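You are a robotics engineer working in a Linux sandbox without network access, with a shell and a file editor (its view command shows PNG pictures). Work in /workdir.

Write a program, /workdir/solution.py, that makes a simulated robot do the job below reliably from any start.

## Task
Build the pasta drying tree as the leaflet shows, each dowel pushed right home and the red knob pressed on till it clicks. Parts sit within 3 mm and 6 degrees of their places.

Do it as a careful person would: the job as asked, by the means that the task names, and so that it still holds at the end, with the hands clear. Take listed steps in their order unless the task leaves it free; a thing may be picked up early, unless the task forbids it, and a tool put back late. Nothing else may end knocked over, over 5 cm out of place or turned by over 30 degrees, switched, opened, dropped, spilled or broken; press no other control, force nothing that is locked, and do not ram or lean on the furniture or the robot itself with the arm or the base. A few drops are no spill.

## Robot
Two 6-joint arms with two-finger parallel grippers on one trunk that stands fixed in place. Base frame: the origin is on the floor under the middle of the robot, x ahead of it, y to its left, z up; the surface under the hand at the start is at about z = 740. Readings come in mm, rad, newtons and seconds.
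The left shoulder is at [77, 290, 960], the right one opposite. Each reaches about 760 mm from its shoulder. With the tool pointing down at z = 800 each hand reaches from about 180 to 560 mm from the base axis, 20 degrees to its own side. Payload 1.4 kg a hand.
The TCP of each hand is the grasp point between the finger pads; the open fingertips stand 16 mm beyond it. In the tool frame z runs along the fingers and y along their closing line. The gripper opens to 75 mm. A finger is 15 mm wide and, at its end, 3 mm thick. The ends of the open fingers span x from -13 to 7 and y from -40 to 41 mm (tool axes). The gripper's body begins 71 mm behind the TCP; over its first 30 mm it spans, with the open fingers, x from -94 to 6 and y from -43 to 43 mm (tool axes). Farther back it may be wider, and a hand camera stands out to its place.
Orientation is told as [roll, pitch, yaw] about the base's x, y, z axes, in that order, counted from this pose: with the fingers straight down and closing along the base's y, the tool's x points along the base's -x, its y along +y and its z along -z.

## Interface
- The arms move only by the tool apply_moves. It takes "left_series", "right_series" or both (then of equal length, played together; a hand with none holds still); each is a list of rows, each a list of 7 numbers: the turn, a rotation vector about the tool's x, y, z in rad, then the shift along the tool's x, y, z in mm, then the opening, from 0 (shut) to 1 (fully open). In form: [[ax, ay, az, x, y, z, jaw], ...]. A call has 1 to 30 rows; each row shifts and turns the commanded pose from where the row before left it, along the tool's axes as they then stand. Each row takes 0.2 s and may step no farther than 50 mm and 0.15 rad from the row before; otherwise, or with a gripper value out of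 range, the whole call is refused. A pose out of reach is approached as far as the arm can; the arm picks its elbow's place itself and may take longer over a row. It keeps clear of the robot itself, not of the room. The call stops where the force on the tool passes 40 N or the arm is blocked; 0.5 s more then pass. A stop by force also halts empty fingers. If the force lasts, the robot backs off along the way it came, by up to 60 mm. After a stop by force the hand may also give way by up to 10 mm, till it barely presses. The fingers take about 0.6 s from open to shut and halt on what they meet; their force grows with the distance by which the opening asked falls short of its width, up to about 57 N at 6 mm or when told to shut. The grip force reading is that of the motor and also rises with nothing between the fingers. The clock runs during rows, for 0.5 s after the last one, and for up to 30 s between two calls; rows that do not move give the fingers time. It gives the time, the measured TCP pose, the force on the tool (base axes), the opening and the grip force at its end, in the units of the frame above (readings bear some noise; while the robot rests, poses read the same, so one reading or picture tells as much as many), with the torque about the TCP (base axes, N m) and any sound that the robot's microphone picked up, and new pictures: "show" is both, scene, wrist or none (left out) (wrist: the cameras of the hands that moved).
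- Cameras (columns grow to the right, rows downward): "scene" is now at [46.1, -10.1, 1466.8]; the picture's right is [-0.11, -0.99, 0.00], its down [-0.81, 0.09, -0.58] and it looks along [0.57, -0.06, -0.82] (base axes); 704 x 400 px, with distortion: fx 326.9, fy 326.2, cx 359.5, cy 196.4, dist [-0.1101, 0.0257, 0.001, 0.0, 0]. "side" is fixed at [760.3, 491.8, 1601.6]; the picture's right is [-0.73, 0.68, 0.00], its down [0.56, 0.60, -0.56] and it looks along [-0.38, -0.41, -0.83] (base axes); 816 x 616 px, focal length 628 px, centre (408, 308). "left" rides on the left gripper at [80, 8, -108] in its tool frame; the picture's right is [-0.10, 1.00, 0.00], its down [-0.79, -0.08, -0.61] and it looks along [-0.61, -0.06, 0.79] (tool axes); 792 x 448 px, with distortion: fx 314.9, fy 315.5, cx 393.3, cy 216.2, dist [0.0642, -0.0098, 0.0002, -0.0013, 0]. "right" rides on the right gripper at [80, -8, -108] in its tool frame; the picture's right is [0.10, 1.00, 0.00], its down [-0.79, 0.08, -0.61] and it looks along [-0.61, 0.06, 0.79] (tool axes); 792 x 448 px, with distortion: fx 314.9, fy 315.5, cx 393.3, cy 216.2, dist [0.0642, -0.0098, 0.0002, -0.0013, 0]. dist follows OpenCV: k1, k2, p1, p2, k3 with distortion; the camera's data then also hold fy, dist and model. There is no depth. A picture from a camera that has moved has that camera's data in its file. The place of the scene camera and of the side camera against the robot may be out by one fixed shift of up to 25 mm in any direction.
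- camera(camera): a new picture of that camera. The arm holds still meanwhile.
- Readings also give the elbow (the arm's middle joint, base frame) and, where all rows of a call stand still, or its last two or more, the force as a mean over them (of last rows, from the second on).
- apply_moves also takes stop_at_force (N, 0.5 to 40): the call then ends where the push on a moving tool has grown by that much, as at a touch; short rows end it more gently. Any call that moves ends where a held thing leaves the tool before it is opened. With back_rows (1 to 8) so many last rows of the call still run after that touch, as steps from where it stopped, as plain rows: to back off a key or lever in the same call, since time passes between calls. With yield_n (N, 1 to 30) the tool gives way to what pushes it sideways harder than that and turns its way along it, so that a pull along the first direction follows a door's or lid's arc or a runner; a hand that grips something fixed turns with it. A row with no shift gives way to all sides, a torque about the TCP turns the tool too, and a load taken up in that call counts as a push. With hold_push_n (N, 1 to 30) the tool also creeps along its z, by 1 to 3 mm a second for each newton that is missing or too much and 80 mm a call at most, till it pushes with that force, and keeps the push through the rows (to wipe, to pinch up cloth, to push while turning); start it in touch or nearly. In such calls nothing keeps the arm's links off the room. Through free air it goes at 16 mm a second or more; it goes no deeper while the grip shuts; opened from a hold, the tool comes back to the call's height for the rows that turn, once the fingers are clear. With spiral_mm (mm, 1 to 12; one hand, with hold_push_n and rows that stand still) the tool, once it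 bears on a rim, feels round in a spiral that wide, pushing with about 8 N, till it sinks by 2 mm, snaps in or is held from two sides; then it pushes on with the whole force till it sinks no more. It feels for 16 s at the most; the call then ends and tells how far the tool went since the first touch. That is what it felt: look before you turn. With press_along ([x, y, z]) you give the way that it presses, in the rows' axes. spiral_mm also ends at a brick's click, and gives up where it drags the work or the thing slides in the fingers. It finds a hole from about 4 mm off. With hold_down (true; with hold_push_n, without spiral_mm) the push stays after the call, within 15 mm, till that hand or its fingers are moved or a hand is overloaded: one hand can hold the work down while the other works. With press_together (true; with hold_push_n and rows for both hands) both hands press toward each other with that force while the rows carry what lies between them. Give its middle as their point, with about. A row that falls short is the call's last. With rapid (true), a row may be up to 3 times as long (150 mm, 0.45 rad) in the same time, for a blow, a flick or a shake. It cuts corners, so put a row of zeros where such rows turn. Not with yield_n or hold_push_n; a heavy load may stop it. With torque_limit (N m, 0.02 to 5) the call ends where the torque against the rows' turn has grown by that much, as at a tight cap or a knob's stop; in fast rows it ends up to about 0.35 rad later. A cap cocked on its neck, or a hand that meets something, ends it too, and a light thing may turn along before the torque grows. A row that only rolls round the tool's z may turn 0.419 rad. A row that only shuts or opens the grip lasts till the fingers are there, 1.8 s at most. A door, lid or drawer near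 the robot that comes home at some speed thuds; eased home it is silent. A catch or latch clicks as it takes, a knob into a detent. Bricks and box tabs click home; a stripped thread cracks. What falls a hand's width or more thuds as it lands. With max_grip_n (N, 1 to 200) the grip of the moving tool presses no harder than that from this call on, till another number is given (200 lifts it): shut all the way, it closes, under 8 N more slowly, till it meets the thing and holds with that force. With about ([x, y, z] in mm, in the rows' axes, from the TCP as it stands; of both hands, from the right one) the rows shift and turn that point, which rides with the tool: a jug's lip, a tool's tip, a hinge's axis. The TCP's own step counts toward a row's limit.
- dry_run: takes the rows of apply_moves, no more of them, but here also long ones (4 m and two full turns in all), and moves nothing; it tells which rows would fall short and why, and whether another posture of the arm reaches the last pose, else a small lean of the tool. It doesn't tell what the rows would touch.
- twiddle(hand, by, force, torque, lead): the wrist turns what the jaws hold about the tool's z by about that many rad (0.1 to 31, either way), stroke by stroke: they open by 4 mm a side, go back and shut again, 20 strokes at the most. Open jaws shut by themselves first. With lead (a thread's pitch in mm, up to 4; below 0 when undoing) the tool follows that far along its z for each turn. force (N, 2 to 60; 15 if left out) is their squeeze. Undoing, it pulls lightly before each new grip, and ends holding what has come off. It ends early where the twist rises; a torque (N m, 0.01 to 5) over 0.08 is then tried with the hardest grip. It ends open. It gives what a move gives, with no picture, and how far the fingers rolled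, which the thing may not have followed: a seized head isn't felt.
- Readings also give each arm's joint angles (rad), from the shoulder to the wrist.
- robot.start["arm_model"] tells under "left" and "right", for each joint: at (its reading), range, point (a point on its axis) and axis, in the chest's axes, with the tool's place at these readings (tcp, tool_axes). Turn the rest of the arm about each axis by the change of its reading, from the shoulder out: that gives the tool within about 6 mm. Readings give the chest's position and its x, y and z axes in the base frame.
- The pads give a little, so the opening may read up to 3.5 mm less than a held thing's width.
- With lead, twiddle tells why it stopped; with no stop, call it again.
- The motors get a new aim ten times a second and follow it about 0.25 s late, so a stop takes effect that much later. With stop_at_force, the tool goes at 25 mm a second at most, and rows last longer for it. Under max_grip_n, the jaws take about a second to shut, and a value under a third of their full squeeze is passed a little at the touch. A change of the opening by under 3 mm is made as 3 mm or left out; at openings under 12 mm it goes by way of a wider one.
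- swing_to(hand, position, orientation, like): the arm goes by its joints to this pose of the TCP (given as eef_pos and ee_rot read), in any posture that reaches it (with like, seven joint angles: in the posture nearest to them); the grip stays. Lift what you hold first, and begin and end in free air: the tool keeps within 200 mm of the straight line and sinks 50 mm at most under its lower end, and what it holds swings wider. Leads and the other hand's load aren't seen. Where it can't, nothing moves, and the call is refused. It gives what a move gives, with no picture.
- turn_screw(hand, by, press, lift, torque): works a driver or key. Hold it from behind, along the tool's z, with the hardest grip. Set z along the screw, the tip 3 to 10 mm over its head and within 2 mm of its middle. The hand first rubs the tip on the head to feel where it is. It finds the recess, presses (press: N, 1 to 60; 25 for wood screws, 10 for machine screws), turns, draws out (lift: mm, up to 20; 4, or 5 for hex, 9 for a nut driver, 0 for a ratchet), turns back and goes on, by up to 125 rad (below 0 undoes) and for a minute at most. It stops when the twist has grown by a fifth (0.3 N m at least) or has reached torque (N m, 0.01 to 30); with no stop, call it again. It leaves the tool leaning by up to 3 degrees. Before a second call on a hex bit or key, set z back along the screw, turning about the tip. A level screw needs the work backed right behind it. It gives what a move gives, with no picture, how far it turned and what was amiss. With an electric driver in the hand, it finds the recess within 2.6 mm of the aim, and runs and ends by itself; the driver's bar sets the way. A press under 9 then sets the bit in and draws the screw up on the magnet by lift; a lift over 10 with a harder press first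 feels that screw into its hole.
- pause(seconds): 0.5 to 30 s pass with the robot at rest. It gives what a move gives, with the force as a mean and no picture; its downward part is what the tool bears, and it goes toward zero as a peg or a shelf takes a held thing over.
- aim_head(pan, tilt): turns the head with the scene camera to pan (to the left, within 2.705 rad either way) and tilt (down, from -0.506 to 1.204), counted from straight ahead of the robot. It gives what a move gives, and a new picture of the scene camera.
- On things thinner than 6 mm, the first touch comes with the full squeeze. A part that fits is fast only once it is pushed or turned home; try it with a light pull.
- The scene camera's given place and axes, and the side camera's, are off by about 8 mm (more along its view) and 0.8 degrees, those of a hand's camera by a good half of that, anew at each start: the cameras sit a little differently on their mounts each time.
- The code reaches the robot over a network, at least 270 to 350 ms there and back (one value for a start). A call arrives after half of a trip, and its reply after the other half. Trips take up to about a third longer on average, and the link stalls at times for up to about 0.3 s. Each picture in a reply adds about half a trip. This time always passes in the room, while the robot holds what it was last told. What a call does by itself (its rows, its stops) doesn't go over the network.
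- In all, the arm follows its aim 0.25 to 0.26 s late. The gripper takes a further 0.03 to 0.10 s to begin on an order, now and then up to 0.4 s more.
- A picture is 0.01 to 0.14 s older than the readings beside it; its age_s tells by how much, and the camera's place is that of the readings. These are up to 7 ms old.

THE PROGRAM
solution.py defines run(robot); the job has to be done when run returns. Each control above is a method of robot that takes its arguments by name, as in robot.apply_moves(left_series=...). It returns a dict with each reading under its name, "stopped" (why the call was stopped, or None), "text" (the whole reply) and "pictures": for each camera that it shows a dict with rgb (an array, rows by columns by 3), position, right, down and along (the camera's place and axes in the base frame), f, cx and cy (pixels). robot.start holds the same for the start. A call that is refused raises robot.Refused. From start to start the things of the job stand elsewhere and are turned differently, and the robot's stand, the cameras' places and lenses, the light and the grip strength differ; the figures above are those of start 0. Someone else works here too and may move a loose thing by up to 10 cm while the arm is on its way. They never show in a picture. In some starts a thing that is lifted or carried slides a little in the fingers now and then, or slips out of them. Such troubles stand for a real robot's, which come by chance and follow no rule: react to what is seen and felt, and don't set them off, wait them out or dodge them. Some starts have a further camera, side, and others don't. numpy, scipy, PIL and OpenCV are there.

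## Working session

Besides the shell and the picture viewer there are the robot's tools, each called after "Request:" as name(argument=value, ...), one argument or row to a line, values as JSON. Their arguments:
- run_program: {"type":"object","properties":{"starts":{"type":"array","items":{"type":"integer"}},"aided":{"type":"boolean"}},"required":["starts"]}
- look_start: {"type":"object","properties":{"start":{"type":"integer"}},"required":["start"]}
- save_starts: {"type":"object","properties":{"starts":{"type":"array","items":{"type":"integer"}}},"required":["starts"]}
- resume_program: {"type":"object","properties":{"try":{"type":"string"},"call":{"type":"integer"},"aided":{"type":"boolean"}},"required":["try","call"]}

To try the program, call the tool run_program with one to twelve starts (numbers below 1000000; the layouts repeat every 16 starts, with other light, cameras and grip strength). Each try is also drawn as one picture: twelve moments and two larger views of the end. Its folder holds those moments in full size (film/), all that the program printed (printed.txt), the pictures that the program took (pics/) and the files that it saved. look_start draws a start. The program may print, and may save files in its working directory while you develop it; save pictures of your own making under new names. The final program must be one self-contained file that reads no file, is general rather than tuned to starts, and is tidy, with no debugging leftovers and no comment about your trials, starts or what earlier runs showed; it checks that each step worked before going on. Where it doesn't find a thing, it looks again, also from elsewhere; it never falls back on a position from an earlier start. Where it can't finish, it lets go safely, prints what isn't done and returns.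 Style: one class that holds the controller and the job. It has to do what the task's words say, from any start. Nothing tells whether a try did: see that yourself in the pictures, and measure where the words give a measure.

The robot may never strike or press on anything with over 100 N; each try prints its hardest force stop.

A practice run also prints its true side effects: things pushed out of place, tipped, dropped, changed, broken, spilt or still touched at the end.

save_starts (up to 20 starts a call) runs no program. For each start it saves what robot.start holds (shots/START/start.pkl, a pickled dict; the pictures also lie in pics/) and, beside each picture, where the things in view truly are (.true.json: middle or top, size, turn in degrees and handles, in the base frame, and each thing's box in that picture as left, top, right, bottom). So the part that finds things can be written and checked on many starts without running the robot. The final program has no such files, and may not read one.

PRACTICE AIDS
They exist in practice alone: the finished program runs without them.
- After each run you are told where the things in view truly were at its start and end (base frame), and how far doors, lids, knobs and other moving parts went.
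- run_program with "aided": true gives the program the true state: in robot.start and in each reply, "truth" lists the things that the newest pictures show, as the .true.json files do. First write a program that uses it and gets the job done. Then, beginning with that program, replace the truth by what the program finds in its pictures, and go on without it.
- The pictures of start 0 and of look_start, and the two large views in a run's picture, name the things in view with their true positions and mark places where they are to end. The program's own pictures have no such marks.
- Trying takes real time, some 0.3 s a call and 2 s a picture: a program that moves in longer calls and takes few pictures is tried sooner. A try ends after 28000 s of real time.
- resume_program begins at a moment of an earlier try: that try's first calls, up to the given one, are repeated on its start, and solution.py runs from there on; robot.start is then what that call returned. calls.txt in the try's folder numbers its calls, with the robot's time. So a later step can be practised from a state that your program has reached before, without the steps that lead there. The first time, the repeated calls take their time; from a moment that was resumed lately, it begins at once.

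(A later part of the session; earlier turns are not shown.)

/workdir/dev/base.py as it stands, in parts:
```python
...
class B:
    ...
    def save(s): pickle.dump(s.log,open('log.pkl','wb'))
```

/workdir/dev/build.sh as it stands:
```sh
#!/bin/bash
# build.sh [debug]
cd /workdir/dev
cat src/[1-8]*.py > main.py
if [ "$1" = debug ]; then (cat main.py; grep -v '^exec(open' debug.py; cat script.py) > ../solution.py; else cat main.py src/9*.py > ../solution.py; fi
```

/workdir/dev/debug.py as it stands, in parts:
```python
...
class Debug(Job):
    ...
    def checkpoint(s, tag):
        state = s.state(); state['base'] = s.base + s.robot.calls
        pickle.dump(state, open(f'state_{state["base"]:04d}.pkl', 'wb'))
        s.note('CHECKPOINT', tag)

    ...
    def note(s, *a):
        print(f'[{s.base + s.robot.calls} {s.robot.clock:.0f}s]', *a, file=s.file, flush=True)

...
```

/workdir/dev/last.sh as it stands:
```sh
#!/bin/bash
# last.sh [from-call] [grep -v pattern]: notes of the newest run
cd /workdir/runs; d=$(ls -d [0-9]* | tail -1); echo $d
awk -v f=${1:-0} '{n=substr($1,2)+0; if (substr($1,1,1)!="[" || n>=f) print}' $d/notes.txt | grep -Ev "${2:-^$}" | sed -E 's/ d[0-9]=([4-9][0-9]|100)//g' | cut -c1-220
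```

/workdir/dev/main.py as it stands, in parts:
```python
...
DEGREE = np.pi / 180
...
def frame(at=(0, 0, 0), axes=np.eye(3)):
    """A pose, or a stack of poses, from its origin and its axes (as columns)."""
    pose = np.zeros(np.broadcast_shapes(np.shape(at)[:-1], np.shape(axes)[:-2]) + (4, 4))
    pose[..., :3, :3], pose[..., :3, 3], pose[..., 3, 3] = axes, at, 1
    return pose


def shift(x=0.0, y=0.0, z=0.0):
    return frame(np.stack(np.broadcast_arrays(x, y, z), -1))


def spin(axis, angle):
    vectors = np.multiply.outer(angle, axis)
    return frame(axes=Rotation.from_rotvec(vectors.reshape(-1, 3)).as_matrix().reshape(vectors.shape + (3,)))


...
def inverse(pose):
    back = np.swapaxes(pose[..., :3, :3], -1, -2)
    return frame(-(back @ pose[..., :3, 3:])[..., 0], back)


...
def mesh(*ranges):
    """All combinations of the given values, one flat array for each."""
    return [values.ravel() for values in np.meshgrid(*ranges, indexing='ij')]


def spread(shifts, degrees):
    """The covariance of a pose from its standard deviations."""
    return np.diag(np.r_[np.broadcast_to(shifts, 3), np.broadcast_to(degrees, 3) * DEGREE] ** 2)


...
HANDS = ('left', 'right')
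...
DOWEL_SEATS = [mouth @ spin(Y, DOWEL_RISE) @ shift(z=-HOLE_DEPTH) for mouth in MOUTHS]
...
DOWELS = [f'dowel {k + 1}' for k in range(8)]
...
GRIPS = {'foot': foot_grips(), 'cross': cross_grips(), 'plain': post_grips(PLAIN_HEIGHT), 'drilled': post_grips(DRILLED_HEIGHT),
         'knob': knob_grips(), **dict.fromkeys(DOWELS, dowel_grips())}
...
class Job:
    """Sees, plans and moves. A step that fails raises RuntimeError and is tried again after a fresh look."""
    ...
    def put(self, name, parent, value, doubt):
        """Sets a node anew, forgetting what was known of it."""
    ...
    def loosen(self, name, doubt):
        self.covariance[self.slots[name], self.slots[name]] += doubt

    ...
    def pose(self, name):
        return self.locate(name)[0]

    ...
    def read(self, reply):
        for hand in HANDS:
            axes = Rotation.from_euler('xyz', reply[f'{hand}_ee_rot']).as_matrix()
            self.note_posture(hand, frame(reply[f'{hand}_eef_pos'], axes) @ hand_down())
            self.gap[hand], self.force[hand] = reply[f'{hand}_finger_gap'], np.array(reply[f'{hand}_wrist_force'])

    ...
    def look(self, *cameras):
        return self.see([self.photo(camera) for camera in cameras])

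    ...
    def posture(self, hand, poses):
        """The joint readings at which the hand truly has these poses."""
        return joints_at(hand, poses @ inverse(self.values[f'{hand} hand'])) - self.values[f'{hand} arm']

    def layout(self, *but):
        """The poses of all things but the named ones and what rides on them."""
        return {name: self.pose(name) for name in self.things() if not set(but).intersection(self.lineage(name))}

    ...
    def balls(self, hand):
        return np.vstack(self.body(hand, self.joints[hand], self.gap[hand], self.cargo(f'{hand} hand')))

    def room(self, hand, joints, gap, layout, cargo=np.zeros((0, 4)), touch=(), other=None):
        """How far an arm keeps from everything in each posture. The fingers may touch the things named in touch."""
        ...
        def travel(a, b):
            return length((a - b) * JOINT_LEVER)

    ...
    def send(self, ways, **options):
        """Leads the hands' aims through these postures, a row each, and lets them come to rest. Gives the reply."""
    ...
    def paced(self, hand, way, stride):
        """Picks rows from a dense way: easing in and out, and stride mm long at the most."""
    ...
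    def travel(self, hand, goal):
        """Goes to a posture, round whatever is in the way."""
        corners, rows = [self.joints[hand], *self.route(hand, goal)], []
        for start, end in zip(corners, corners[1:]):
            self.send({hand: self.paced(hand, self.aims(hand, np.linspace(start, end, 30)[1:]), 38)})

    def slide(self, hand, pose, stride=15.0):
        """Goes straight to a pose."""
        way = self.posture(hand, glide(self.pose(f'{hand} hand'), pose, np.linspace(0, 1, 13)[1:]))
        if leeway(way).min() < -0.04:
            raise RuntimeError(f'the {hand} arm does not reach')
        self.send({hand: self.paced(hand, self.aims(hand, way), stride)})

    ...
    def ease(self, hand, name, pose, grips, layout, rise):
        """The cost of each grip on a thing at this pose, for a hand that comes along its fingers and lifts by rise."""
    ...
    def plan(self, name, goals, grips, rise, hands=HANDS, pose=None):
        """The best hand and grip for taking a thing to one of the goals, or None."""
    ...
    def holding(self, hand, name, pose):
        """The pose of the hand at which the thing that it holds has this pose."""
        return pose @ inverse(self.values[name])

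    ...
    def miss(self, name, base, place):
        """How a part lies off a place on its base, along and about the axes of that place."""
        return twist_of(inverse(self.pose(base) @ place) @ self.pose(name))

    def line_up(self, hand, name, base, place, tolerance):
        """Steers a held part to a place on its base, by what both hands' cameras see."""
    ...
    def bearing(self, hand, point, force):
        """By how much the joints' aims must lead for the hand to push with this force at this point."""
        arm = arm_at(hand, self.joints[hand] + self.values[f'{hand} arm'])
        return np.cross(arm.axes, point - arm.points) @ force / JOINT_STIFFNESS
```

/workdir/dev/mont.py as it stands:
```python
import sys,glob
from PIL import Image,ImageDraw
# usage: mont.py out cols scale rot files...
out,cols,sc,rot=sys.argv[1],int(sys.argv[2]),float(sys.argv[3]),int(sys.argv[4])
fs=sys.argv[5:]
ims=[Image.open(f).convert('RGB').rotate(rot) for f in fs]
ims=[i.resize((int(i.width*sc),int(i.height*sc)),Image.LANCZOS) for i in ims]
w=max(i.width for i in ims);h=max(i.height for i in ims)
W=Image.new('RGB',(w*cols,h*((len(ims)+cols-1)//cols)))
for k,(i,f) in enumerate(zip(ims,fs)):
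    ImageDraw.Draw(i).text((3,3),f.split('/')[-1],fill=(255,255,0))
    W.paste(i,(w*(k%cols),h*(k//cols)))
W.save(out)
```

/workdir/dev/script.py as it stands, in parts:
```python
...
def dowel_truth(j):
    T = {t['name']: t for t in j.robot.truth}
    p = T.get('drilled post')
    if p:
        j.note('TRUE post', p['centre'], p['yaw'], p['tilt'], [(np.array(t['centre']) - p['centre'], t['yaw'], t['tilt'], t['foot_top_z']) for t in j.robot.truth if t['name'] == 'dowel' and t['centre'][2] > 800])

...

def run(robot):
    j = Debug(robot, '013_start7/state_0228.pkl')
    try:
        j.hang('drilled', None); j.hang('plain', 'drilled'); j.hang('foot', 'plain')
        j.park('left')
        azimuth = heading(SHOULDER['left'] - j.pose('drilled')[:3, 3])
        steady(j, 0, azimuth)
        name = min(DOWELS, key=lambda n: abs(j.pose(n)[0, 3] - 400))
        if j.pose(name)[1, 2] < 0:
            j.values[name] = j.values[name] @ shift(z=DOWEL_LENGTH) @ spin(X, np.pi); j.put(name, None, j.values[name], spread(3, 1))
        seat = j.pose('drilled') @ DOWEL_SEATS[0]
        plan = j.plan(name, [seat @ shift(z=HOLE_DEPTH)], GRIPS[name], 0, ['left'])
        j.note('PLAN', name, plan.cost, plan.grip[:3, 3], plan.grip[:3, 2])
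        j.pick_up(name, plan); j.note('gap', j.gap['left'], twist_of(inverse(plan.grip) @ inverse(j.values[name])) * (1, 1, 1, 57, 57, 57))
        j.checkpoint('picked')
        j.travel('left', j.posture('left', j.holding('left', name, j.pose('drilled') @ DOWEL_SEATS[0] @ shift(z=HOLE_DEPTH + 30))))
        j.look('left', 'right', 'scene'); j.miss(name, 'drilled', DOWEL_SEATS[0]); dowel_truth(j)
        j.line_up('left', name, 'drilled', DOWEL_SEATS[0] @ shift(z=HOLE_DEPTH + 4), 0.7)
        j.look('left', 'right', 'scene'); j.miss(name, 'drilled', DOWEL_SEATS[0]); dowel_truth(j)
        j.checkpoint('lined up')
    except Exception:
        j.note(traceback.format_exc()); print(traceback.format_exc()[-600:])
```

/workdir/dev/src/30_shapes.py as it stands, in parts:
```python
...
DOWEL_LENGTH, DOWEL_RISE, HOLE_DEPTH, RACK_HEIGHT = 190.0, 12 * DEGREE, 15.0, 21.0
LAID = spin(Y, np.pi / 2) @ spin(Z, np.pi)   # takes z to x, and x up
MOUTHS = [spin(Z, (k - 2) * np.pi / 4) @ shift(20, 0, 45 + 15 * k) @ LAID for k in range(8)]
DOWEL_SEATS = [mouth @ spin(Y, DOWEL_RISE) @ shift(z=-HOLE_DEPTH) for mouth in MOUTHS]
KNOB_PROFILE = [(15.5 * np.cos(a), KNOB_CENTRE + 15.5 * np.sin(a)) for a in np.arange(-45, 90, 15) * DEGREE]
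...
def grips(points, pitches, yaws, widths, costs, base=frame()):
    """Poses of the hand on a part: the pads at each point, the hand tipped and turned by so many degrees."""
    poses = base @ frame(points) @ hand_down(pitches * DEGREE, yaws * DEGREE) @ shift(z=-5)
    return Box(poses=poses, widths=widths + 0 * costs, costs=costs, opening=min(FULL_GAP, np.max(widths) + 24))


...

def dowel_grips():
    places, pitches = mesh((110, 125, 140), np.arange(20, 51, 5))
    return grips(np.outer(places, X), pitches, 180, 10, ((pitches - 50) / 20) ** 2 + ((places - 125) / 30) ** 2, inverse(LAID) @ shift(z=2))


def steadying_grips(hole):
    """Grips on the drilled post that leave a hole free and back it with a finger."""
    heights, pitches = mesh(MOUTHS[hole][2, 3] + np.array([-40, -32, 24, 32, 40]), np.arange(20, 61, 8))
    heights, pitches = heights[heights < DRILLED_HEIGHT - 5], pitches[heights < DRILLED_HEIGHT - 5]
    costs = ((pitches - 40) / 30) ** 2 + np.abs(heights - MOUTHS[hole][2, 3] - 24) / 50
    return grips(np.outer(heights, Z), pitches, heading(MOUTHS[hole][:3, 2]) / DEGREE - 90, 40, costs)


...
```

Request:
resume_program(
  try="013_start7",
  call=228,
  aided=true,
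)

```text
start 7: the program ran to its end; ended at 412 s after 12 calls; force stops 0; side effects: dt head is still touched; picture: runs/014_start7/film.png
truly, at the start (base frame, mm): pegged foot bar middle [445.0, 172.0, 768.0], turned -161.0 degrees; cross bar middle [511.0, -222.0, 755.0], turned -117.0 degrees; plain post middle [289.0, 24.0, 800.0], turned -126.0 degrees; drilled post middle [236.0, -247.0, 828.0], turned -137.0 degrees; dowel middle [233.0, 371.0, 761.0], turned -94.0 degrees; dowel middle [272.0, 368.0, 761.0], turned -94.0 degrees; dowel middle [312.0, 366.0, 761.0], turned -94.0 degrees; dowel middle [352.0, 363.0, 761.0], turned -94.0 degrees; dowel middle [392.0, 360.0, 761.0], turned -94.0 degrees; dowel middle [432.0, 358.0, 761.0], turned -94.0 degrees; dowel middle [472.0, 355.0, 761.0], turned -94.0 degrees; dowel middle [512.0, 353.0, 761.0], turned -94.0 degrees; top knob middle [360.0, -371.0, 758.0], turned 38.0 degrees; dowel rest middle [372.0, 362.0, 751.0], turned -94.0 degrees
truly, at the end (base frame, mm): pegged foot bar middle [408.0, -19.0, 768.0], turned -137.0 degrees; cross bar middle [408.0, -19.0, 755.0], turned 42.0 degrees; plain post middle [408.0, -19.0, 831.0], turned -135.0 degrees; drilled post middle [408.0, -19.0, 954.0], turned -134.0 degrees; dowel middle [233.0, 371.0, 761.0], turned -94.0 degrees; dowel middle [272.0, 368.0, 761.0], turned -94.0 degrees; dowel middle [312.0, 366.0, 761.0], turned -94.0 degrees; dowel middle [352.0, 363.0, 761.0], turned -94.0 degrees; dowel middle [392.0, 360.0, 761.0], turned -94.0 degrees; dowel middle [432.0, 358.0, 761.0], turned -94.0 degrees; dowel middle [472.0, 355.0, 761.0], turned -94.0 degrees; dowel middle [512.0, 353.0, 761.0], turned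 -94.0 degrees; top knob middle [360.0, -371.0, 758.0], turned 38.0 degrees; dowel rest middle [372.0, 362.0, 751.0], turned -94.0 degrees; leaflet middle [726.0, 240.0, 873.0], turned -82.0 degrees
Traceback (most recent call last):
  File "solution.py", line 1337, in run
    j.note('PLAN', name, plan.cost, plan.grip[:3, 3], plan.grip[:3, 2])
                         ^^^^^^^^^
AttributeError: 'NoneType' object has no attribute 'cost'
```

```bash
cd /workdir/dev; ./last.sh
```

```text
014_start7
[229 394s] STEADY 27.441120902999497 1.0909713080285974 [ 4.33  0.   87.5 ] [-0.87 -0.   -0.5 ]
[231 397s] see r drilled=63 
[233 400s] see r drilled=67 
[238 406s] see r drilled=61 
[238 406s] TRUE post [405.0, -14.0, 954.0] -159.0 0 []
[240 411s] see r drilled=78 
[240 411s] TRUE post [408.0, -19.0, 954.0] -134.0 0 []
[240 411s] turned [ 1.46  4.72 -1.09 -0.08 -0.45 -2.18] [-1.7 -0.1 -1.3]
[240 411s] Traceback (most recent call last):
  File "solution.py", line 1337, in run
    j.note('PLAN', name, plan.cost, plan.grip[:3, 3], plan.grip[:3, 2])
                         ^^^^^^^^^
AttributeError: 'NoneType' object has no attribute 'cost'
```

```bash
cd /workdir/dev; cat > off.py <<'E'
from main import *
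import pickle
np.set_printoptions(precision=2,suppress=True,linewidth=200)
def load(path):
    j=Job.__new__(Job); j.__dict__.update(pickle.load(open('/workdir/runs/'+path,'rb'))); return j
E
cat > t.py <<'E'
from off import *
j=load('013_start7/state_0228.pkl')
name = min(DOWELS, key=lambda n: abs(j.pose(n)[0, 3] - 400)); P=j.pose(name)
if P[1,2]<0: P=P@shift(z=190)@spin(X,np.pi)
G=GRIPS[name]; L=j.layout(name)
print(j.ease('left',name,P,G,L,40).reshape(3,-1))
q=j.posture('left',P@G.poses); print(q[7:14])
for n in ('rack','leaflet','dowel 1'): print(n,j.room('left',q,34,{n:L[n]})[7:14] if n in L else 0)
print(j.room('left',q,34,{})[7:14], j.room('left',q,34,{name:P},touch=[name])[7:14]); print(L['rack'],P)
seat=j.pose('drilled')@spin(Z,27*DEGREE)@DOWEL_SEATS[0]@shift(z=15)
print(j.ease('left',name,seat,G,L,0).reshape(3,-1))
E
python3 t.py
```

```text
[[inf inf inf inf inf inf inf]
 [inf inf inf inf inf inf inf]
 [inf inf inf inf inf inf inf]]
[[0.3  0.64 1.85 0.83 0.31 1.99]
 [0.33 0.67 1.8  0.89 0.39 2.04]
 [0.37 0.72 1.74 0.97 0.46 2.1 ]
 [0.41 0.77 1.68 1.05 0.52 2.16]
 [0.44 0.82 1.61 1.14 0.58 2.23]
 [0.47 0.89 1.54 1.24 0.64 2.3 ]
 [0.5  0.96 1.46 1.35 0.69 2.38]]
rack [  3.69 -50.   -50.   -50.   -50.   -50.   -50.  ]
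leaflet [ 10.69 -50.   -50.   -50.   -50.   -50.   -50.  ]
dowel 1 [ 10.69 -50.   -50.   -50.   -50.   -50.   -50.  ]
[ 10.69 -50.   -50.   -50.   -50.   -50.   -50.  ] [ 10.69 -50.   -50.   -50.   -50.   -50.   -50.  ]
[[  0.08  -1.     0.   383.53]
 [  1.     0.08   0.   356.5 ]
 [ -0.     0.     1.   740.  ]
 [  0.     0.     0.     1.  ]] [[  0.     1.     0.08 396.29]
 [  0.    -0.08   1.   260.5 ]
 [  1.     0.    -0.   761.13]
 [  0.     0.     0.     1.  ]]
[[0.16 0.   0.   0.   0.   0.   0.  ]
 [0.14 0.   0.   0.   0.   0.   0.  ]
 [0.14 0.   0.   0.   0.   0.   0.  ]]
```

```bash
cd /workdir/dev; python3 - <<'E'
s=open('src/30_shapes.py').read()
old=s[s.index("def dowel_grips():"):s.index("def steadying_grips")]
s=s.replace(old,'''def dowel_grips():
    places, pitches = mesh((115, 125, 135, 145, 175), np.arange(0, 51, 5))
    costs = ((pitches - 50) / 40) ** 2 + ((places - 135) / 40) ** 2
    return grips(np.outer(places, X), pitches, 180, 10, costs, inverse(LAID) @ shift(z=2))


''')
open('src/30_shapes.py','w').write(s)
s=open('script.py').read()
old=s[s.index("        if j.pose(name)[1, 2] < 0:"):s.index("        j.note('PLAN'")]
s=s.replace(old,'''        seat = j.pose('drilled') @ DOWEL_SEATS[0]
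        G = GRIPS[name]
        room = j.room('left', j.posture('left', seat @ G.poses), 34, {}, other=j.balls('right')); j.note('room', room.reshape(5, -1))
        G = Box(**{**G.__dict__, 'costs': G.costs + np.where(room > 5, -room / 30, np.inf)})
        END = shift(z=DOWEL_LENGTH) @ spin(X, np.pi)
        plans = [j.plan(name, [seat], G, 0, ['left'], j.pose(name) @ e) for e in (frame(), END)]
        k = int(np.argmin([p.cost if p else 1e9 for p in plans])); plan = plans[k]
        if k:
            j.put(name, None, j.values[name] @ END, spread(3, 1))
''')
open('script.py','w').write(s)
E
./build.sh debug
```

```text
(no output)
```

Request:
resume_program(
  try="013_start7",
  call=228,
  aided=true,
)

```text
start 7: the program ran to its end; ended at 459 s after 46 calls; force stops 0; side effects: dt head is still touched; dt arm4 is still touched; picture: runs/015_start7/film.png
truly, at the start (base frame, mm): pegged foot bar middle [445.0, 172.0, 768.0], turned -161.0 degrees; cross bar middle [511.0, -222.0, 755.0], turned -117.0 degrees; plain post middle [289.0, 24.0, 800.0], turned -126.0 degrees; drilled post middle [236.0, -247.0, 828.0], turned -137.0 degrees; dowel middle [233.0, 371.0, 761.0], turned -94.0 degrees; dowel middle [272.0, 368.0, 761.0], turned -94.0 degrees; dowel middle [312.0, 366.0, 761.0], turned -94.0 degrees; dowel middle [352.0, 363.0, 761.0], turned -94.0 degrees; dowel middle [392.0, 360.0, 761.0], turned -94.0 degrees; dowel middle [432.0, 358.0, 761.0], turned -94.0 degrees; dowel middle [472.0, 355.0, 761.0], turned -94.0 degrees; dowel middle [512.0, 353.0, 761.0], turned -94.0 degrees; top knob middle [360.0, -371.0, 758.0], turned 38.0 degrees; dowel rest middle [372.0, 362.0, 751.0], turned -94.0 degrees
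truly, at the end (base frame, mm): pegged foot bar middle [407.0, -18.0, 768.0], turned -137.0 degrees; cross bar middle [407.0, -18.0, 755.0], turned 42.0 degrees; plain post middle [407.0, -18.0, 831.0], turned -135.0 degrees; drilled post middle [408.0, -18.0, 954.0], turned -134.0 degrees; dowel middle [233.0, 371.0, 761.0], turned -94.0 degrees; dowel middle [272.0, 368.0, 761.0], turned -94.0 degrees; dowel middle [312.0, 366.0, 761.0], turned -94.0 degrees; dowel middle [352.0, 363.0, 761.0], turned -94.0 degrees; dowel middle [324.0, 63.0, 930.0], turned 136.0 degrees; dowel middle [432.0, 358.0, 761.0], turned -94.0 degrees; dowel middle [472.0, 355.0, 761.0], turned -94.0 degrees; dowel middle [512.0, 353.0, 761.0], turned -94.0 degrees; top knob middle [360.0, -371.0, 758.0], turned 38.0 degrees; dowel rest middle [372.0, 362.0, 751.0], turned -94.0 degrees; leaflet middle [726.0, 240.0, 873.0], turned -82.0 degrees
```

```bash
cd /workdir/dev; ./last.sh 240
```

```text
015_start7
[241 415s] see l 
[243 418s] see l 
[247 424s] see l 
[247 424s] gap 8.7 [-0.    0.02  1.36  0.02  0.12 -0.12]
[247 424s] CHECKPOINT picked
[251 432s] see lrs cross=71 drilled=74 foot=90 knob=95 plain=74 
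[251 432s] miss dowel 8 [-2.37  2.25 46.58] [ 0.36 -0.54 -0.08]
[251 432s] TRUE post [408.0, -18.0, 954.0] -134.0 0 [(array([-103.,  102.,  -22.]), 136.0, 12, [908.0, 956.0])]
[257 440s] see lr cross=100 drilled=73 foot=100 knob=96 plain=84 
[257 440s] miss dowel 8 [-0.05 -0.85  0.37] [-0.24 -0.02  0.25]
[263 447s] see lr cross=94 drilled=71 foot=100 knob=98 plain=89 
[263 447s] miss dowel 8 [-0.13 -1.01  0.67] [-0.22 -0.05  0.21]
[268 452s] see lr cross=100 drilled=73 foot=97 knob=91 plain=81 
[268 452s] miss dowel 8 [ 0.07 -0.67  0.27] [-0.17 -0.03  0.5 ]
[271 455s] see lr cross=100 drilled=73 foot=100 knob=88 plain=80 
[271 455s] miss dowel 8 [0.16 0.17 0.21] [-0.03 -0.04  0.6 ]
[274 455s] see lrs cross=58 drilled=69 foot=95 knob=92 plain=74 
[274 455s] miss dowel 8 [ 0.18  0.15 19.21] [-0.03 -0.03  0.84]
[274 455s] TRUE post [408.0, -18.0, 954.0] -134.0 0 [(array([-84.,  81., -24.]), 136.0, 12, [905.0, 954.0])]
[274 455s] CHECKPOINT lined up
```

```bash
cd /workdir/runs/015_start7; grep -E '^\[(240|247|274)' notes.txt | cut -c1-250 | head -20; python3 ../../dev/mont.py /tmp/m.jpg 2 0.55 0 fit_0247_left1.jpg fit_0274_left1.jpg fit_0274_right1.jpg fit_0274_scene1.jpg
```

```text
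[247 424s] see l d1=81 d2=84 d3=85 d4=73 d5=70 d6=83 d7=52 d8=72 
[247 424s] gap 8.7 [-0.    0.02  1.36  0.02  0.12 -0.12]
[247 424s] CHECKPOINT picked
[274 455s] see lrs cross=58 d1=82 d2=100 d3=45 d4=80 d5=76 d6=48 d7=48 d8=85 drilled=69 foot=95 knob=92 plain=74 
[274 455s] miss dowel 8 [ 0.18  0.15 19.21] [-0.03 -0.03  0.84]
[274 455s] TRUE post [408.0, -18.0, 954.0] -134.0 0 [(array([-84.,  81., -24.]), 136.0, 12, [905.0, 954.0])]
[274 455s] CHECKPOINT lined up
```

View /tmp/m.jpg

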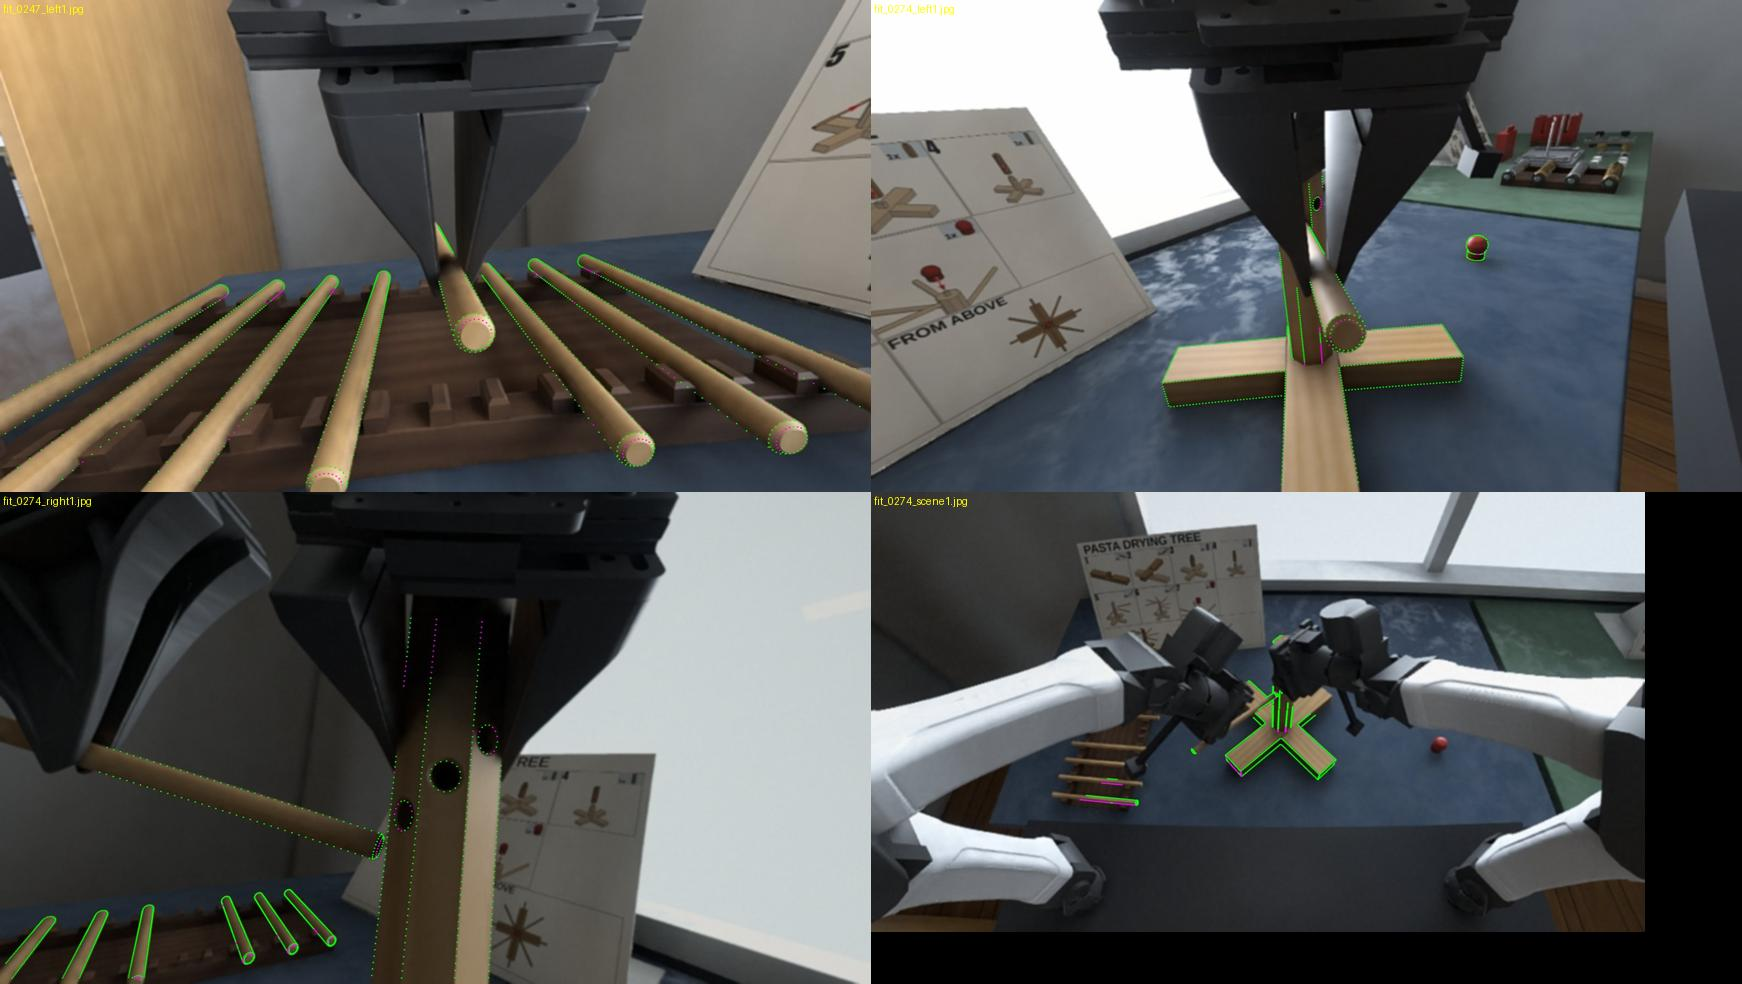

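```bash
cd /workdir/dev; cp script.py script_dowel.py; python3 - <<'E'
s=open('script.py').read()
head=s[:s.index('def run(robot)')]
open('script.py','w').write(head+'''
def run(robot):
    j = Debug(robot, '015_start7/state_0274.pkl')
    try:
        name, seat = 'dowel 8', DOWEL_SEATS[0]
        def report(tag):
            j.loosen(name, spread(0.5, 0.5)); j.loosen('drilled', spread(0.3, 0.3))
            j.look(*HANDS); j.note(tag, j.force['left'], j.force['right']); j.miss(name, 'drilled', seat); dowel_truth(j)
        home = j.pose('drilled') @ seat
        for z in (14, 10, 6, 2, -2):
            j.slide('left', j.holding('left', name, home @ shift(z=z)), 3); j.miss(name, 'drilled', seat); report(f'z{z}')
        base = {h: j.aim[h].copy() for h in HANDS}
        for f in (2, 4, 6, 9, 12, 16):
            axis, point = home[:3, 2], home[:3, 3]
            r = j.send({h: j.paced(h, (base[h] + j.bearing(h, point, sign * f * axis))[None], 6) for h, sign in (('left', -1), ('right', 1))})
            for h in HANDS:
                j.loosen(h + ' hand', spread(1.5, 0.7))
            j.miss(name, 'drilled', seat); report(f'f{f}')
    except Exception:
        j.note(traceback.format_exc()); print(traceback.format_exc()[-600:])
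''')
E
./build.sh debug
```

```text
(no output)
```

Request:
resume_program(
  try="015_start7",
  call=274,
  aided=true,
)

```text
start 7: the program ran to its end; ended at 502 s after 33 calls; force stops 0; side effects: dt head is still touched; dt arm4 is still touched; picture: runs/016_start7/film.png
truly, at the start (base frame, mm): pegged foot bar middle [445.0, 172.0, 768.0], turned -161.0 degrees; cross bar middle [511.0, -222.0, 755.0], turned -117.0 degrees; plain post middle [289.0, 24.0, 800.0], turned -126.0 degrees; drilled post middle [236.0, -247.0, 828.0], turned -137.0 degrees; dowel middle [233.0, 371.0, 761.0], turned -94.0 degrees; dowel middle [272.0, 368.0, 761.0], turned -94.0 degrees; dowel middle [312.0, 366.0, 761.0], turned -94.0 degrees; dowel middle [352.0, 363.0, 761.0], turned -94.0 degrees; dowel middle [392.0, 360.0, 761.0], turned -94.0 degrees; dowel middle [432.0, 358.0, 761.0], turned -94.0 degrees; dowel middle [472.0, 355.0, 761.0], turned -94.0 degrees; dowel middle [512.0, 353.0, 761.0], turned -94.0 degrees; top knob middle [360.0, -371.0, 758.0], turned 38.0 degrees; dowel rest middle [372.0, 362.0, 751.0], turned -94.0 degrees
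truly, at the end (base frame, mm): pegged foot bar middle [408.0, -20.0, 768.0], turned -136.0 degrees; cross bar middle [408.0, -20.0, 755.0], turned 43.0 degrees; plain post middle [409.0, -20.0, 831.0], turned -135.0 degrees; drilled post middle [410.0, -20.0, 954.0], turned -134.0 degrees; dowel middle [233.0, 371.0, 761.0], turned -94.0 degrees; dowel middle [272.0, 368.0, 761.0], turned -94.0 degrees; dowel middle [312.0, 366.0, 761.0], turned -94.0 degrees; dowel middle [352.0, 363.0, 761.0], turned -94.0 degrees; dowel middle [333.0, 55.0, 925.0], turned 135.0 degrees; dowel middle [432.0, 358.0, 761.0], turned -94.0 degrees; dowel middle [472.0, 355.0, 761.0], turned -94.0 degrees; dowel middle [512.0, 353.0, 761.0], turned -94.0 degrees; top knob middle [360.0, -371.0, 758.0], turned 38.0 degrees; dowel rest middle [372.0, 362.0, 751.0], turned -94.0 degrees; leaflet middle [726.0, 240.0, 873.0], turned -82.0 degrees
```

```bash
cd /workdir/dev; ./last.sh 240 'see lr'
```

```text
016_start7
[275 461s] miss dowel 8 [ 0.34 -0.7  13.89] [-0.27 -0.14 -0.01]
[277 461s] z14 [-0.6  0.7 -0.2] [-1.3  0.3  0.8]
[277 461s] miss dowel 8 [ 0.35 -0.55 13.67] [-0.33 -0.07  0.46]
[277 461s] TRUE post [408.0, -18.0, 954.0] -134.0 0 [(array([-80.,  77., -25.]), 135.0, 12, [904.0, 953.0])]
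[278 464s] miss dowel 8 [ 0.75 -0.18 12.57] [-0.23 -0.12 -0.14]
[280 464s] z10 [-0.4 -0.3 -0.4] [-0.4 -0.1  0.7]
[280 464s] miss dowel 8 [ 0.57 -0.15 12.51] [-0.14 -0.1   0.21]
[280 464s] TRUE post [408.0, -18.0, 954.0] -134.0 0 [(array([-79.,  76., -26.]), 136.0, 12, [904.0, 953.0])]
[281 468s] miss dowel 8 [ 0.29 -0.56 10.42] [-0.06  0.18  0.12]
[283 468s] z6 [-4.7  4.8  1.5] [ 0.5 -1.1 -0.2]
[283 468s] miss dowel 8 [ 0.59 -0.11 10.64] [-0.2   0.05  0.44]
[283 468s] TRUE post [408.0, -18.0, 954.0] -134.0 0 [(array([-78.,  75., -26.]), 136.0, 12, [903.0, 953.0])]
[284 472s] miss dowel 8 [-0.77 -0.29 10.42] [-0.44  0.77  0.16]
[286 472s] z2 [-2.   2.8  1.9] [-0.8 -0.3  0.5]
[286 472s] miss dowel 8 [ 0.4  -0.03 10.77] [-0.26  0.24  0.51]
[286 472s] TRUE post [409.0, -19.0, 954.0] -134.0 0 [(array([-78.,  76., -25.]), 136.0, 13, [903.0, 954.0])]
[287 477s] miss dowel 8 [-3.41 -0.14 10.  ] [-0.05  1.39  0.22]
[289 477s] z-2 [-3.5  3.4  2.1] [-0.7 -1.2  0.5]
[289 477s] miss dowel 8 [-0.99 -0.27 10.84] [-0.32  0.26  0.09]
[289 477s] TRUE post [409.0, -19.0, 954.0] -134.0 0 [(array([-78.,  75., -26.]), 136.0, 12, [903.0, 952.0])]
[290 480s] miss dowel 8 [-1.73  0.11  9.1 ] [-0.51  0.22 -0.13]
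[292 480s] f2 [-2.8  2.9  2. ] [ 0.1 -1.9 -0.3]
[292 480s] miss dowel 8 [-0.39 -0.17 10.77] [-0.36 -0.67 -0.01]
[292 480s] TRUE post [410.0, -19.0, 954.0] -134.0 1 [(array([-78.,  75., -26.]), 136.0, 12, [904.0, 952.0])]
[293 484s] miss dowel 8 [ 0.14 -0.62  9.05] [-0.52 -0.99 -0.12]
[295 484s] f4 [-5.4  4.8  1.5] [ 1.2 -3.7 -1.4]
[295 484s] miss dowel 8 [-0.39 -0.17 10.39] [-0.41 -0.94  0.17]
[295 484s] TRUE post [410.0, -19.0, 954.0] -134.0 1 [(array([-78.,  75., -27.]), 136.0, 12, [904.0, 951.0])]
[296 488s] miss dowel 8 [-0.16 -0.41  9.16] [-0.49 -1.21  0.17]
[298 488s] f6 [-5.8  5.7  1.2] [ 4.2 -3.7 -1.8]
[298 488s] miss dowel 8 [-0.5  -0.14 10.24] [-0.49 -1.17  0.29]
[298 488s] TRUE post [410.0, -19.0, 954.0] -133.0 1 [(array([-78.,  75., -27.]), 136.0, 11, [904.0, 951.0])]
[299 492s] miss dowel 8 [-1.02 -0.94  7.74] [-0.9  -1.37  0.56]
[301 492s] f9 [-7.4  7.7  1.3] [ 4.8 -6.4 -1. ]
[301 492s] miss dowel 8 [-0.53 -0.08  9.97] [-0.63 -1.55  0.29]
[301 492s] TRUE post [410.0, -20.0, 954.0] -133.0 1 [(array([-78.,  75., -27.]), 136.0, 11, [904.0, 949.0])]
[302 496s] miss dowel 8 [-0.89 -0.07  7.79] [-0.89 -1.93  0.2 ]
[304 496s] f12 [-9.7  8.8  2. ] [ 7.3 -9.  -1.5]
[304 496s] miss dowel 8 [-0.52  0.01  9.62] [-0.79 -2.05  0.21]
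[304 496s] TRUE post [410.0, -20.0, 954.0] -134.0 1 [(array([-77.,  75., -28.]), 135.0, 11, [904.0, 948.0])]
[305 500s] miss dowel 8 [-0.82  0.19  6.31] [-0.83 -2.58  0.25]
[307 500s] f16 [-10.9  11.    1.7] [ 10.1 -11.1  -2.9]
[307 500s] miss dowel 8 [-0.48  0.07  9.06] [-0.84 -2.6   0.24]
[307 500s] TRUE post [410.0, -20.0, 954.0] -134.0 1 [(array([-77.,  75., -29.]), 135.0, 10, [904.0, 946.0])]
```

```bash
cd /workdir; ls runs/00[2-7]*/pics | head -60 | tr '\n' ' '; ls /tmp/*.png /tmp/*.jpg 2>/dev/null | head -40
```

```text
runs/002_start1/pics: 000_left.json 000_left.png 000_right.json 000_right.png 000_scene.json 000_scene.png 000_side.json 000_side.png  runs/003_start12/pics: 000_left.json 000_left.png 000_right.json 000_right.png 000_scene.json 000_scene.png 000_side.json 000_side.png 002_left.json 002_left.png  runs/004_start12/pics: 000_left.json 000_left.png 000_right.json 000_right.png 000_scene.json 000_scene.png 000_side.json 000_side.png 002_left.json 002_left.png 004_left.json 004_left.png 007_left.json 007_left.png 009_left.json 009_left.png 011_left.json 011_left.png 014_left.json 014_left.png 016_left.json 016_left.png 018_scene.json 018_scene.png  runs/005_start12/pics: 000_left.json 000_left.png 000_right.json 000_right.png 000_scene.json 000_scene.png 000_side.json 000_side.png 002_left.json 002_left.png 004_left.json /tmp/l.png
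/tmp/m.jpg
/tmp/m.png
/tmp/m0.png
/tmp/m1.png
```

```bash
cd /workdir/runs; python3 ../dev/mont.py /tmp/m.jpg 4 0.45 180 004_start12/pics/0{04,07,09,11,14,16}_left.png $(ls 005_start12/pics/*_left.png | tail -2)
```

```text
(no output)
```

View /tmp/m.jpg

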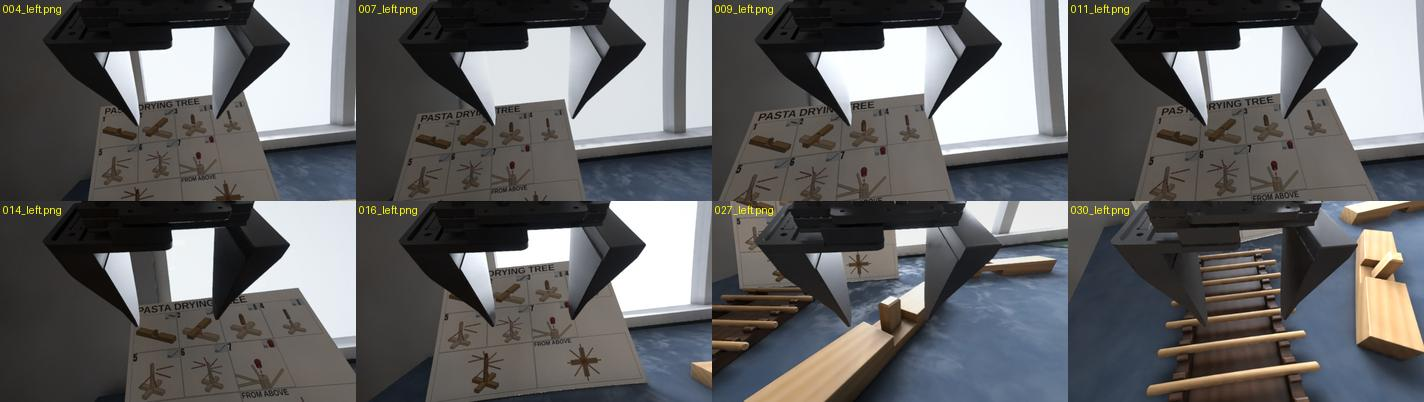

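```bash
cd /workdir/runs; python3 - <<'E'
from PIL import Image
a=Image.open('004_start12/pics/014_left.png').convert('RGB').rotate(180).crop((270,325,660,448)).resize((1560,492),Image.LANCZOS)
b=Image.open('004_start12/pics/016_left.png').convert('RGB').rotate(180).crop((180,230,570,430)).resize((1560,800),Image.LANCZOS)
W=Image.new('RGB',(1560,1292));W.paste(a,(0,0));W.paste(b,(0,492));W=W.point(lambda v:min(255,int(v*1.7)));W.resize((1170,969)).save('/tmp/m.jpg',quality=92)
E
```

```text
(no output)
```

View /tmp/m.jpg

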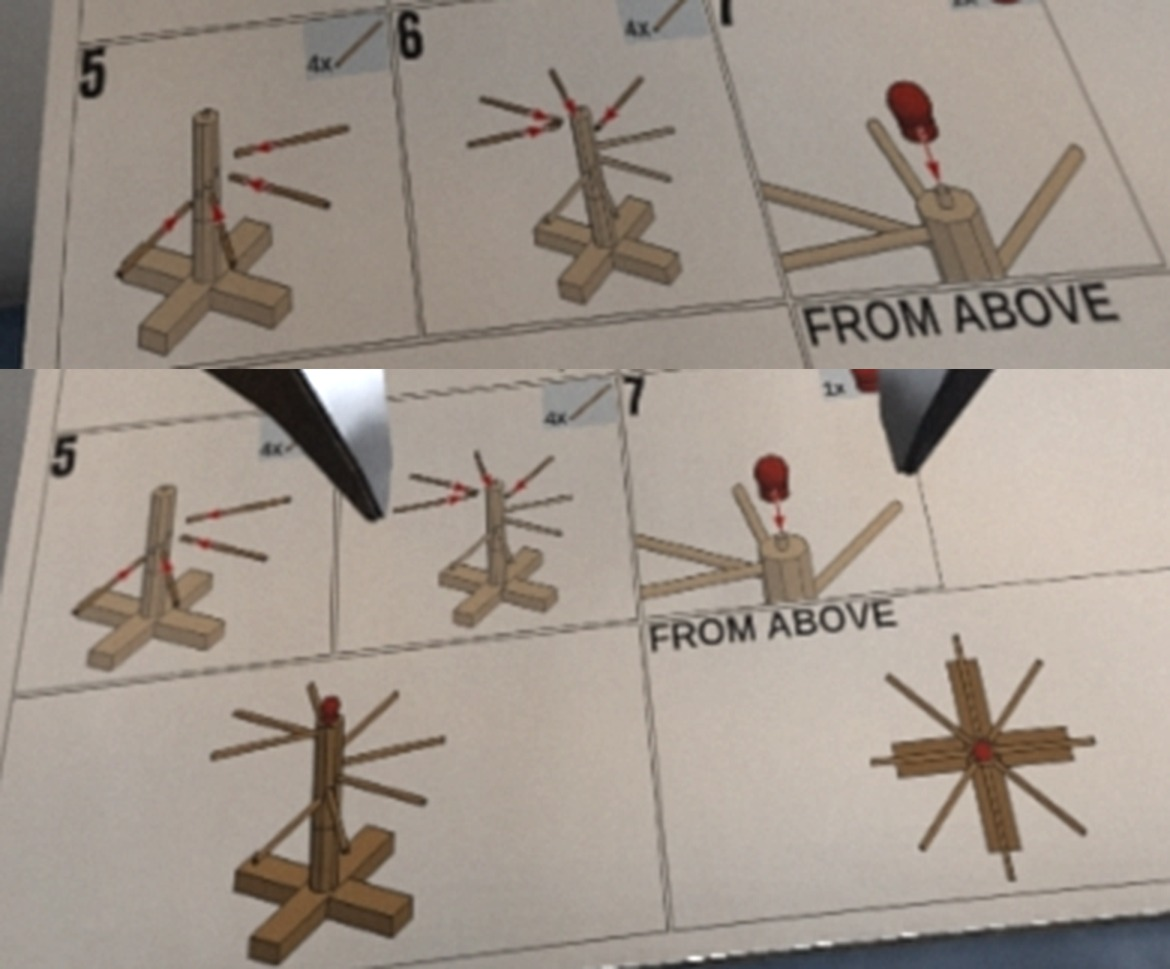

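```bash
cd /workdir/dev; sed -i 's/^DOWEL_LENGTH, DOWEL_RISE, HOLE_DEPTH, RACK_HEIGHT = .*/DOWEL_LENGTH, HOLE_DEPTH, RACK_HEIGHT = 190.0, 32.0, 21.0/; s/mouth @ spin(Y, DOWEL_RISE) @ shift/mouth @ shift/' src/30_shapes.py; python3 - <<'E'
s=open('script.py').read()
s=s.replace("015_start7/state_0274.pkl","015_start7/state_0247.pkl")
s=s.replace("        home = j.pose('drilled') @ seat\n","""        j.note('grip', inverse(j.values[name])[:3, 2:].T)
        j.travel('left', j.posture('left', j.holding('left', name, j.pose('drilled') @ seat @ shift(z=HOLE_DEPTH + 30))))
        j.look(*HANDS)
        j.line_up('left', name, 'drilled', seat @ shift(z=HOLE_DEPTH + 4), 0.7)
        j.checkpoint('lined up')
        home = j.pose('drilled') @ seat
""").replace("(14, 10, 6, 2, -2)","(28, 20, 12, 4, -2)").replace("j.miss(name, 'drilled', seat); report(f'z{z}')","report(f'z{z}')").replace("j.miss(name, 'drilled', seat); report(f'f{f}')","report(f'f{f}')")
open('script.py','w').write(s)
E
./build.sh debug
```

```text
(no output)
```

Request:
resume_program(
  try="015_start7",
  call=247,
  aided=true,
)

```text
start 7: the program ran to its end; ended at 511 s after 56 calls; force stops 0; side effects: dt head is still touched; dt arm4 is still touched; picture: runs/017_start7/film.png
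truly, at the start (base frame, mm): pegged foot bar middle [445.0, 172.0, 768.0], turned -161.0 degrees; cross bar middle [511.0, -222.0, 755.0], turned -117.0 degrees; plain post middle [289.0, 24.0, 800.0], turned -126.0 degrees; drilled post middle [236.0, -247.0, 828.0], turned -137.0 degrees; dowel middle [233.0, 371.0, 761.0], turned -94.0 degrees; dowel middle [272.0, 368.0, 761.0], turned -94.0 degrees; dowel middle [312.0, 366.0, 761.0], turned -94.0 degrees; dowel middle [352.0, 363.0, 761.0], turned -94.0 degrees; dowel middle [392.0, 360.0, 761.0], turned -94.0 degrees; dowel middle [432.0, 358.0, 761.0], turned -94.0 degrees; dowel middle [472.0, 355.0, 761.0], turned -94.0 degrees; dowel middle [512.0, 353.0, 761.0], turned -94.0 degrees; top knob middle [360.0, -371.0, 758.0], turned 38.0 degrees; dowel rest middle [372.0, 362.0, 751.0], turned -94.0 degrees
truly, at the end (base frame, mm): pegged foot bar middle [410.0, -22.0, 768.0], turned -136.0 degrees; cross bar middle [410.0, -22.0, 755.0], turned 44.0 degrees; plain post middle [411.0, -22.0, 831.0], turned -134.0 degrees; drilled post middle [411.0, -21.0, 954.0], turned -133.0 degrees; dowel middle [233.0, 371.0, 761.0], turned -94.0 degrees; dowel middle [272.0, 368.0, 761.0], turned -94.0 degrees; dowel middle [312.0, 366.0, 761.0], turned -94.0 degrees; dowel middle [352.0, 363.0, 761.0], turned -94.0 degrees; dowel middle [335.0, 51.0, 900.0], turned 136.0 degrees; dowel middle [432.0, 358.0, 761.0], turned -94.0 degrees; dowel middle [472.0, 355.0, 761.0], turned -94.0 degrees; dowel middle [512.0, 353.0, 761.0], turned -94.0 degrees; top knob middle [360.0, -371.0, 758.0], turned 38.0 degrees; dowel rest middle [372.0, 362.0, 751.0], turned -94.0 degrees; leaflet middle [726.0, 240.0,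 873.0], turned -82.0 degrees
```

```bash
cd /workdir/dev; ./last.sh 240 'see lr.*[0-9] $'
```

```text
017_start7
[247 0s] grip [[ -0.77  -0.    -0.64]
[256 439s] miss dowel 8 [-0.37 -0.6   0.52] [-0.05  0.02 -0.  ]
[262 446s] miss dowel 8 [ 0.9   1.95 -0.37] [ 0.25 -0.07  0.05]
[265 449s] miss dowel 8 [ 0.47 -0.56 -0.29] [-0.16  0.    0.03]
[270 454s] miss dowel 8 [-0.1   0.33  0.07] [0.11 0.02 0.19]
[270 454s] CHECKPOINT lined up
[273 458s] z28 [-2.1  1.9  0.9] [-0.6 -0.3 -0.6]
[273 458s] miss dowel 8 [-0.78 -0.89 31.67] [-0.23  0.36  0.22]
[273 458s] TRUE post [408.0, -18.0, 954.0] -134.0 0 [(array([-83.,  78., -45.]), 136.0, 1, [903.0, 914.0])]
[276 463s] see lr cross=100 d8=26 drilled=78 foot=97 knob=79 plain=76 MISSED dowel 8
[276 463s] z20 [-3.2  4.1  0.9] [-0.4 -0.7  0.5]
[276 463s] miss dowel 8 [-7.47 -0.82 31.18] [-0.36  1.73  0.26]
[276 463s] TRUE post [409.0, -19.0, 954.0] -134.0 0 [(array([-83.,  78., -48.]), 136.0, 1, [900.0, 913.0])]
[279 469s] see lr cross=100 d8=26 drilled=76 foot=96 knob=100 plain=55 MISSED dowel 8
[279 469s] z12 [ 0.7 -1.1 -2.5] [1.  0.2 0.8]
[279 469s] miss dowel 8 [-14.08   0.05  25.45] [-0.2   2.97  0.15]
[279 469s] TRUE post [409.0, -20.0, 954.0] -133.0 0 [(array([-78.,  75., -50.]), 136.0, 3, [893.0, 915.0])]
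[282 475s] see lr cross=83 d8=20 drilled=74 foot=95 knob=91 plain=57 MISSED dowel 8
[282 475s] z4 [-3.   2.7  0.6] [-0.5 -2.1 -0.3]
[282 475s] miss dowel 8 [-17.05  -0.14  24.34] [-0.51  3.97  0.27]
[282 475s] TRUE post [410.0, -20.0, 954.0] -134.0 0 [(array([-78.,  74., -51.]), 136.0, 4, [892.0, 915.0])]
[285 483s] see lr cross=59 d8=24 drilled=68 foot=94 knob=97 plain=82 MISSED dowel 8
[285 483s] z-2 [-2.3  3.5  1.2] [-0.4 -0.5  1. ]
[285 483s] miss dowel 8 [-23.     0.01  24.07] [-0.37  5.24  0.25]
[285 483s] TRUE post [410.0, -20.0, 954.0] -134.0 0 [(array([-77.,  74., -53.]), 136.0, 5, [887.0, 915.0])]
[288 487s] see lr cross=60 d8=12 drilled=73 foot=91 knob=88 plain=84 MISSED dowel 8
[288 487s] f2 [-4.5  2.6  0.5] [ 1.4 -1.5 -0.5]
[288 487s] miss dowel 8 [-23.15   0.12  23.98] [-0.55  5.15  0.15]
[288 487s] TRUE post [411.0, -21.0, 954.0] -134.0 0 [(array([-78.,  74., -53.]), 136.0, 5, [887.0, 915.0])]
[291 492s] see lr cross=59 d8=21 drilled=70 foot=90 knob=90 plain=87 MISSED dowel 8
[291 492s] f4 [-5.8  6.4 -0.3] [ 3.6 -3.2  1.2]
[291 492s] miss dowel 8 [-23.22   0.23  23.7 ] [-0.49  5.08 -0.04]
[291 492s] TRUE post [411.0, -21.0, 954.0] -134.0 0 [(array([-77.,  73., -53.]), 136.0, 6, [887.0, 915.0])]
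[294 496s] see lr cross=60 d8=20 drilled=74 foot=92 knob=93 plain=87 MISSED dowel 8
[294 496s] f6 [-6.6  7.2  0.9] [ 5.3 -4.6  1.1]
[294 496s] miss dowel 8 [-23.31   0.21  23.59] [-0.54  5.02 -0.09]
[294 496s] TRUE post [411.0, -21.0, 954.0] -134.0 0 [(array([-77.,  73., -53.]), 136.0, 6, [886.0, 915.0])]
[297 500s] see lr cross=60 d8=18 drilled=72 foot=89 knob=93 plain=88 MISSED dowel 8
[297 500s] f9 [-8.3  7.7  0.1] [ 6.2 -6.9  0.9]
[297 500s] miss dowel 8 [-23.56   0.22  23.46] [-0.69  4.97 -0.22]
[297 500s] TRUE post [411.0, -22.0, 954.0] -134.0 0 [(array([-77.,  74., -54.]), 136.0, 6, [886.0, 915.0])]
[300 505s] see lr cross=56 d8=15 drilled=75 foot=95 knob=89 plain=91 MISSED dowel 8
[300 505s] f12 [-9.3  9.9 -0.4] [ 8.  -8.7 -0.1]
[300 505s] miss dowel 8 [-23.89   0.25  22.62] [-0.82  5.   -0.38]
[300 505s] TRUE post [411.0, -21.0, 954.0] -133.0 1 [(array([-76.,  72., -54.]), 136.0, 6, [885.0, 915.0])]
[303 510s] see lr cross=56 d8=14 drilled=78 foot=94 knob=89 plain=94 MISSED dowel 8
[303 510s] f16 [-13.1  12.2  -0.9] [ 10.8 -12.4   0.4]
[303 510s] miss dowel 8 [-24.     0.28  22.39] [-0.83  5.07 -0.42]
[303 510s] TRUE post [411.0, -21.0, 954.0] -133.0 1 [(array([-76.,  72., -54.]), 136.0, 6, [885.0, 915.0])]
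```

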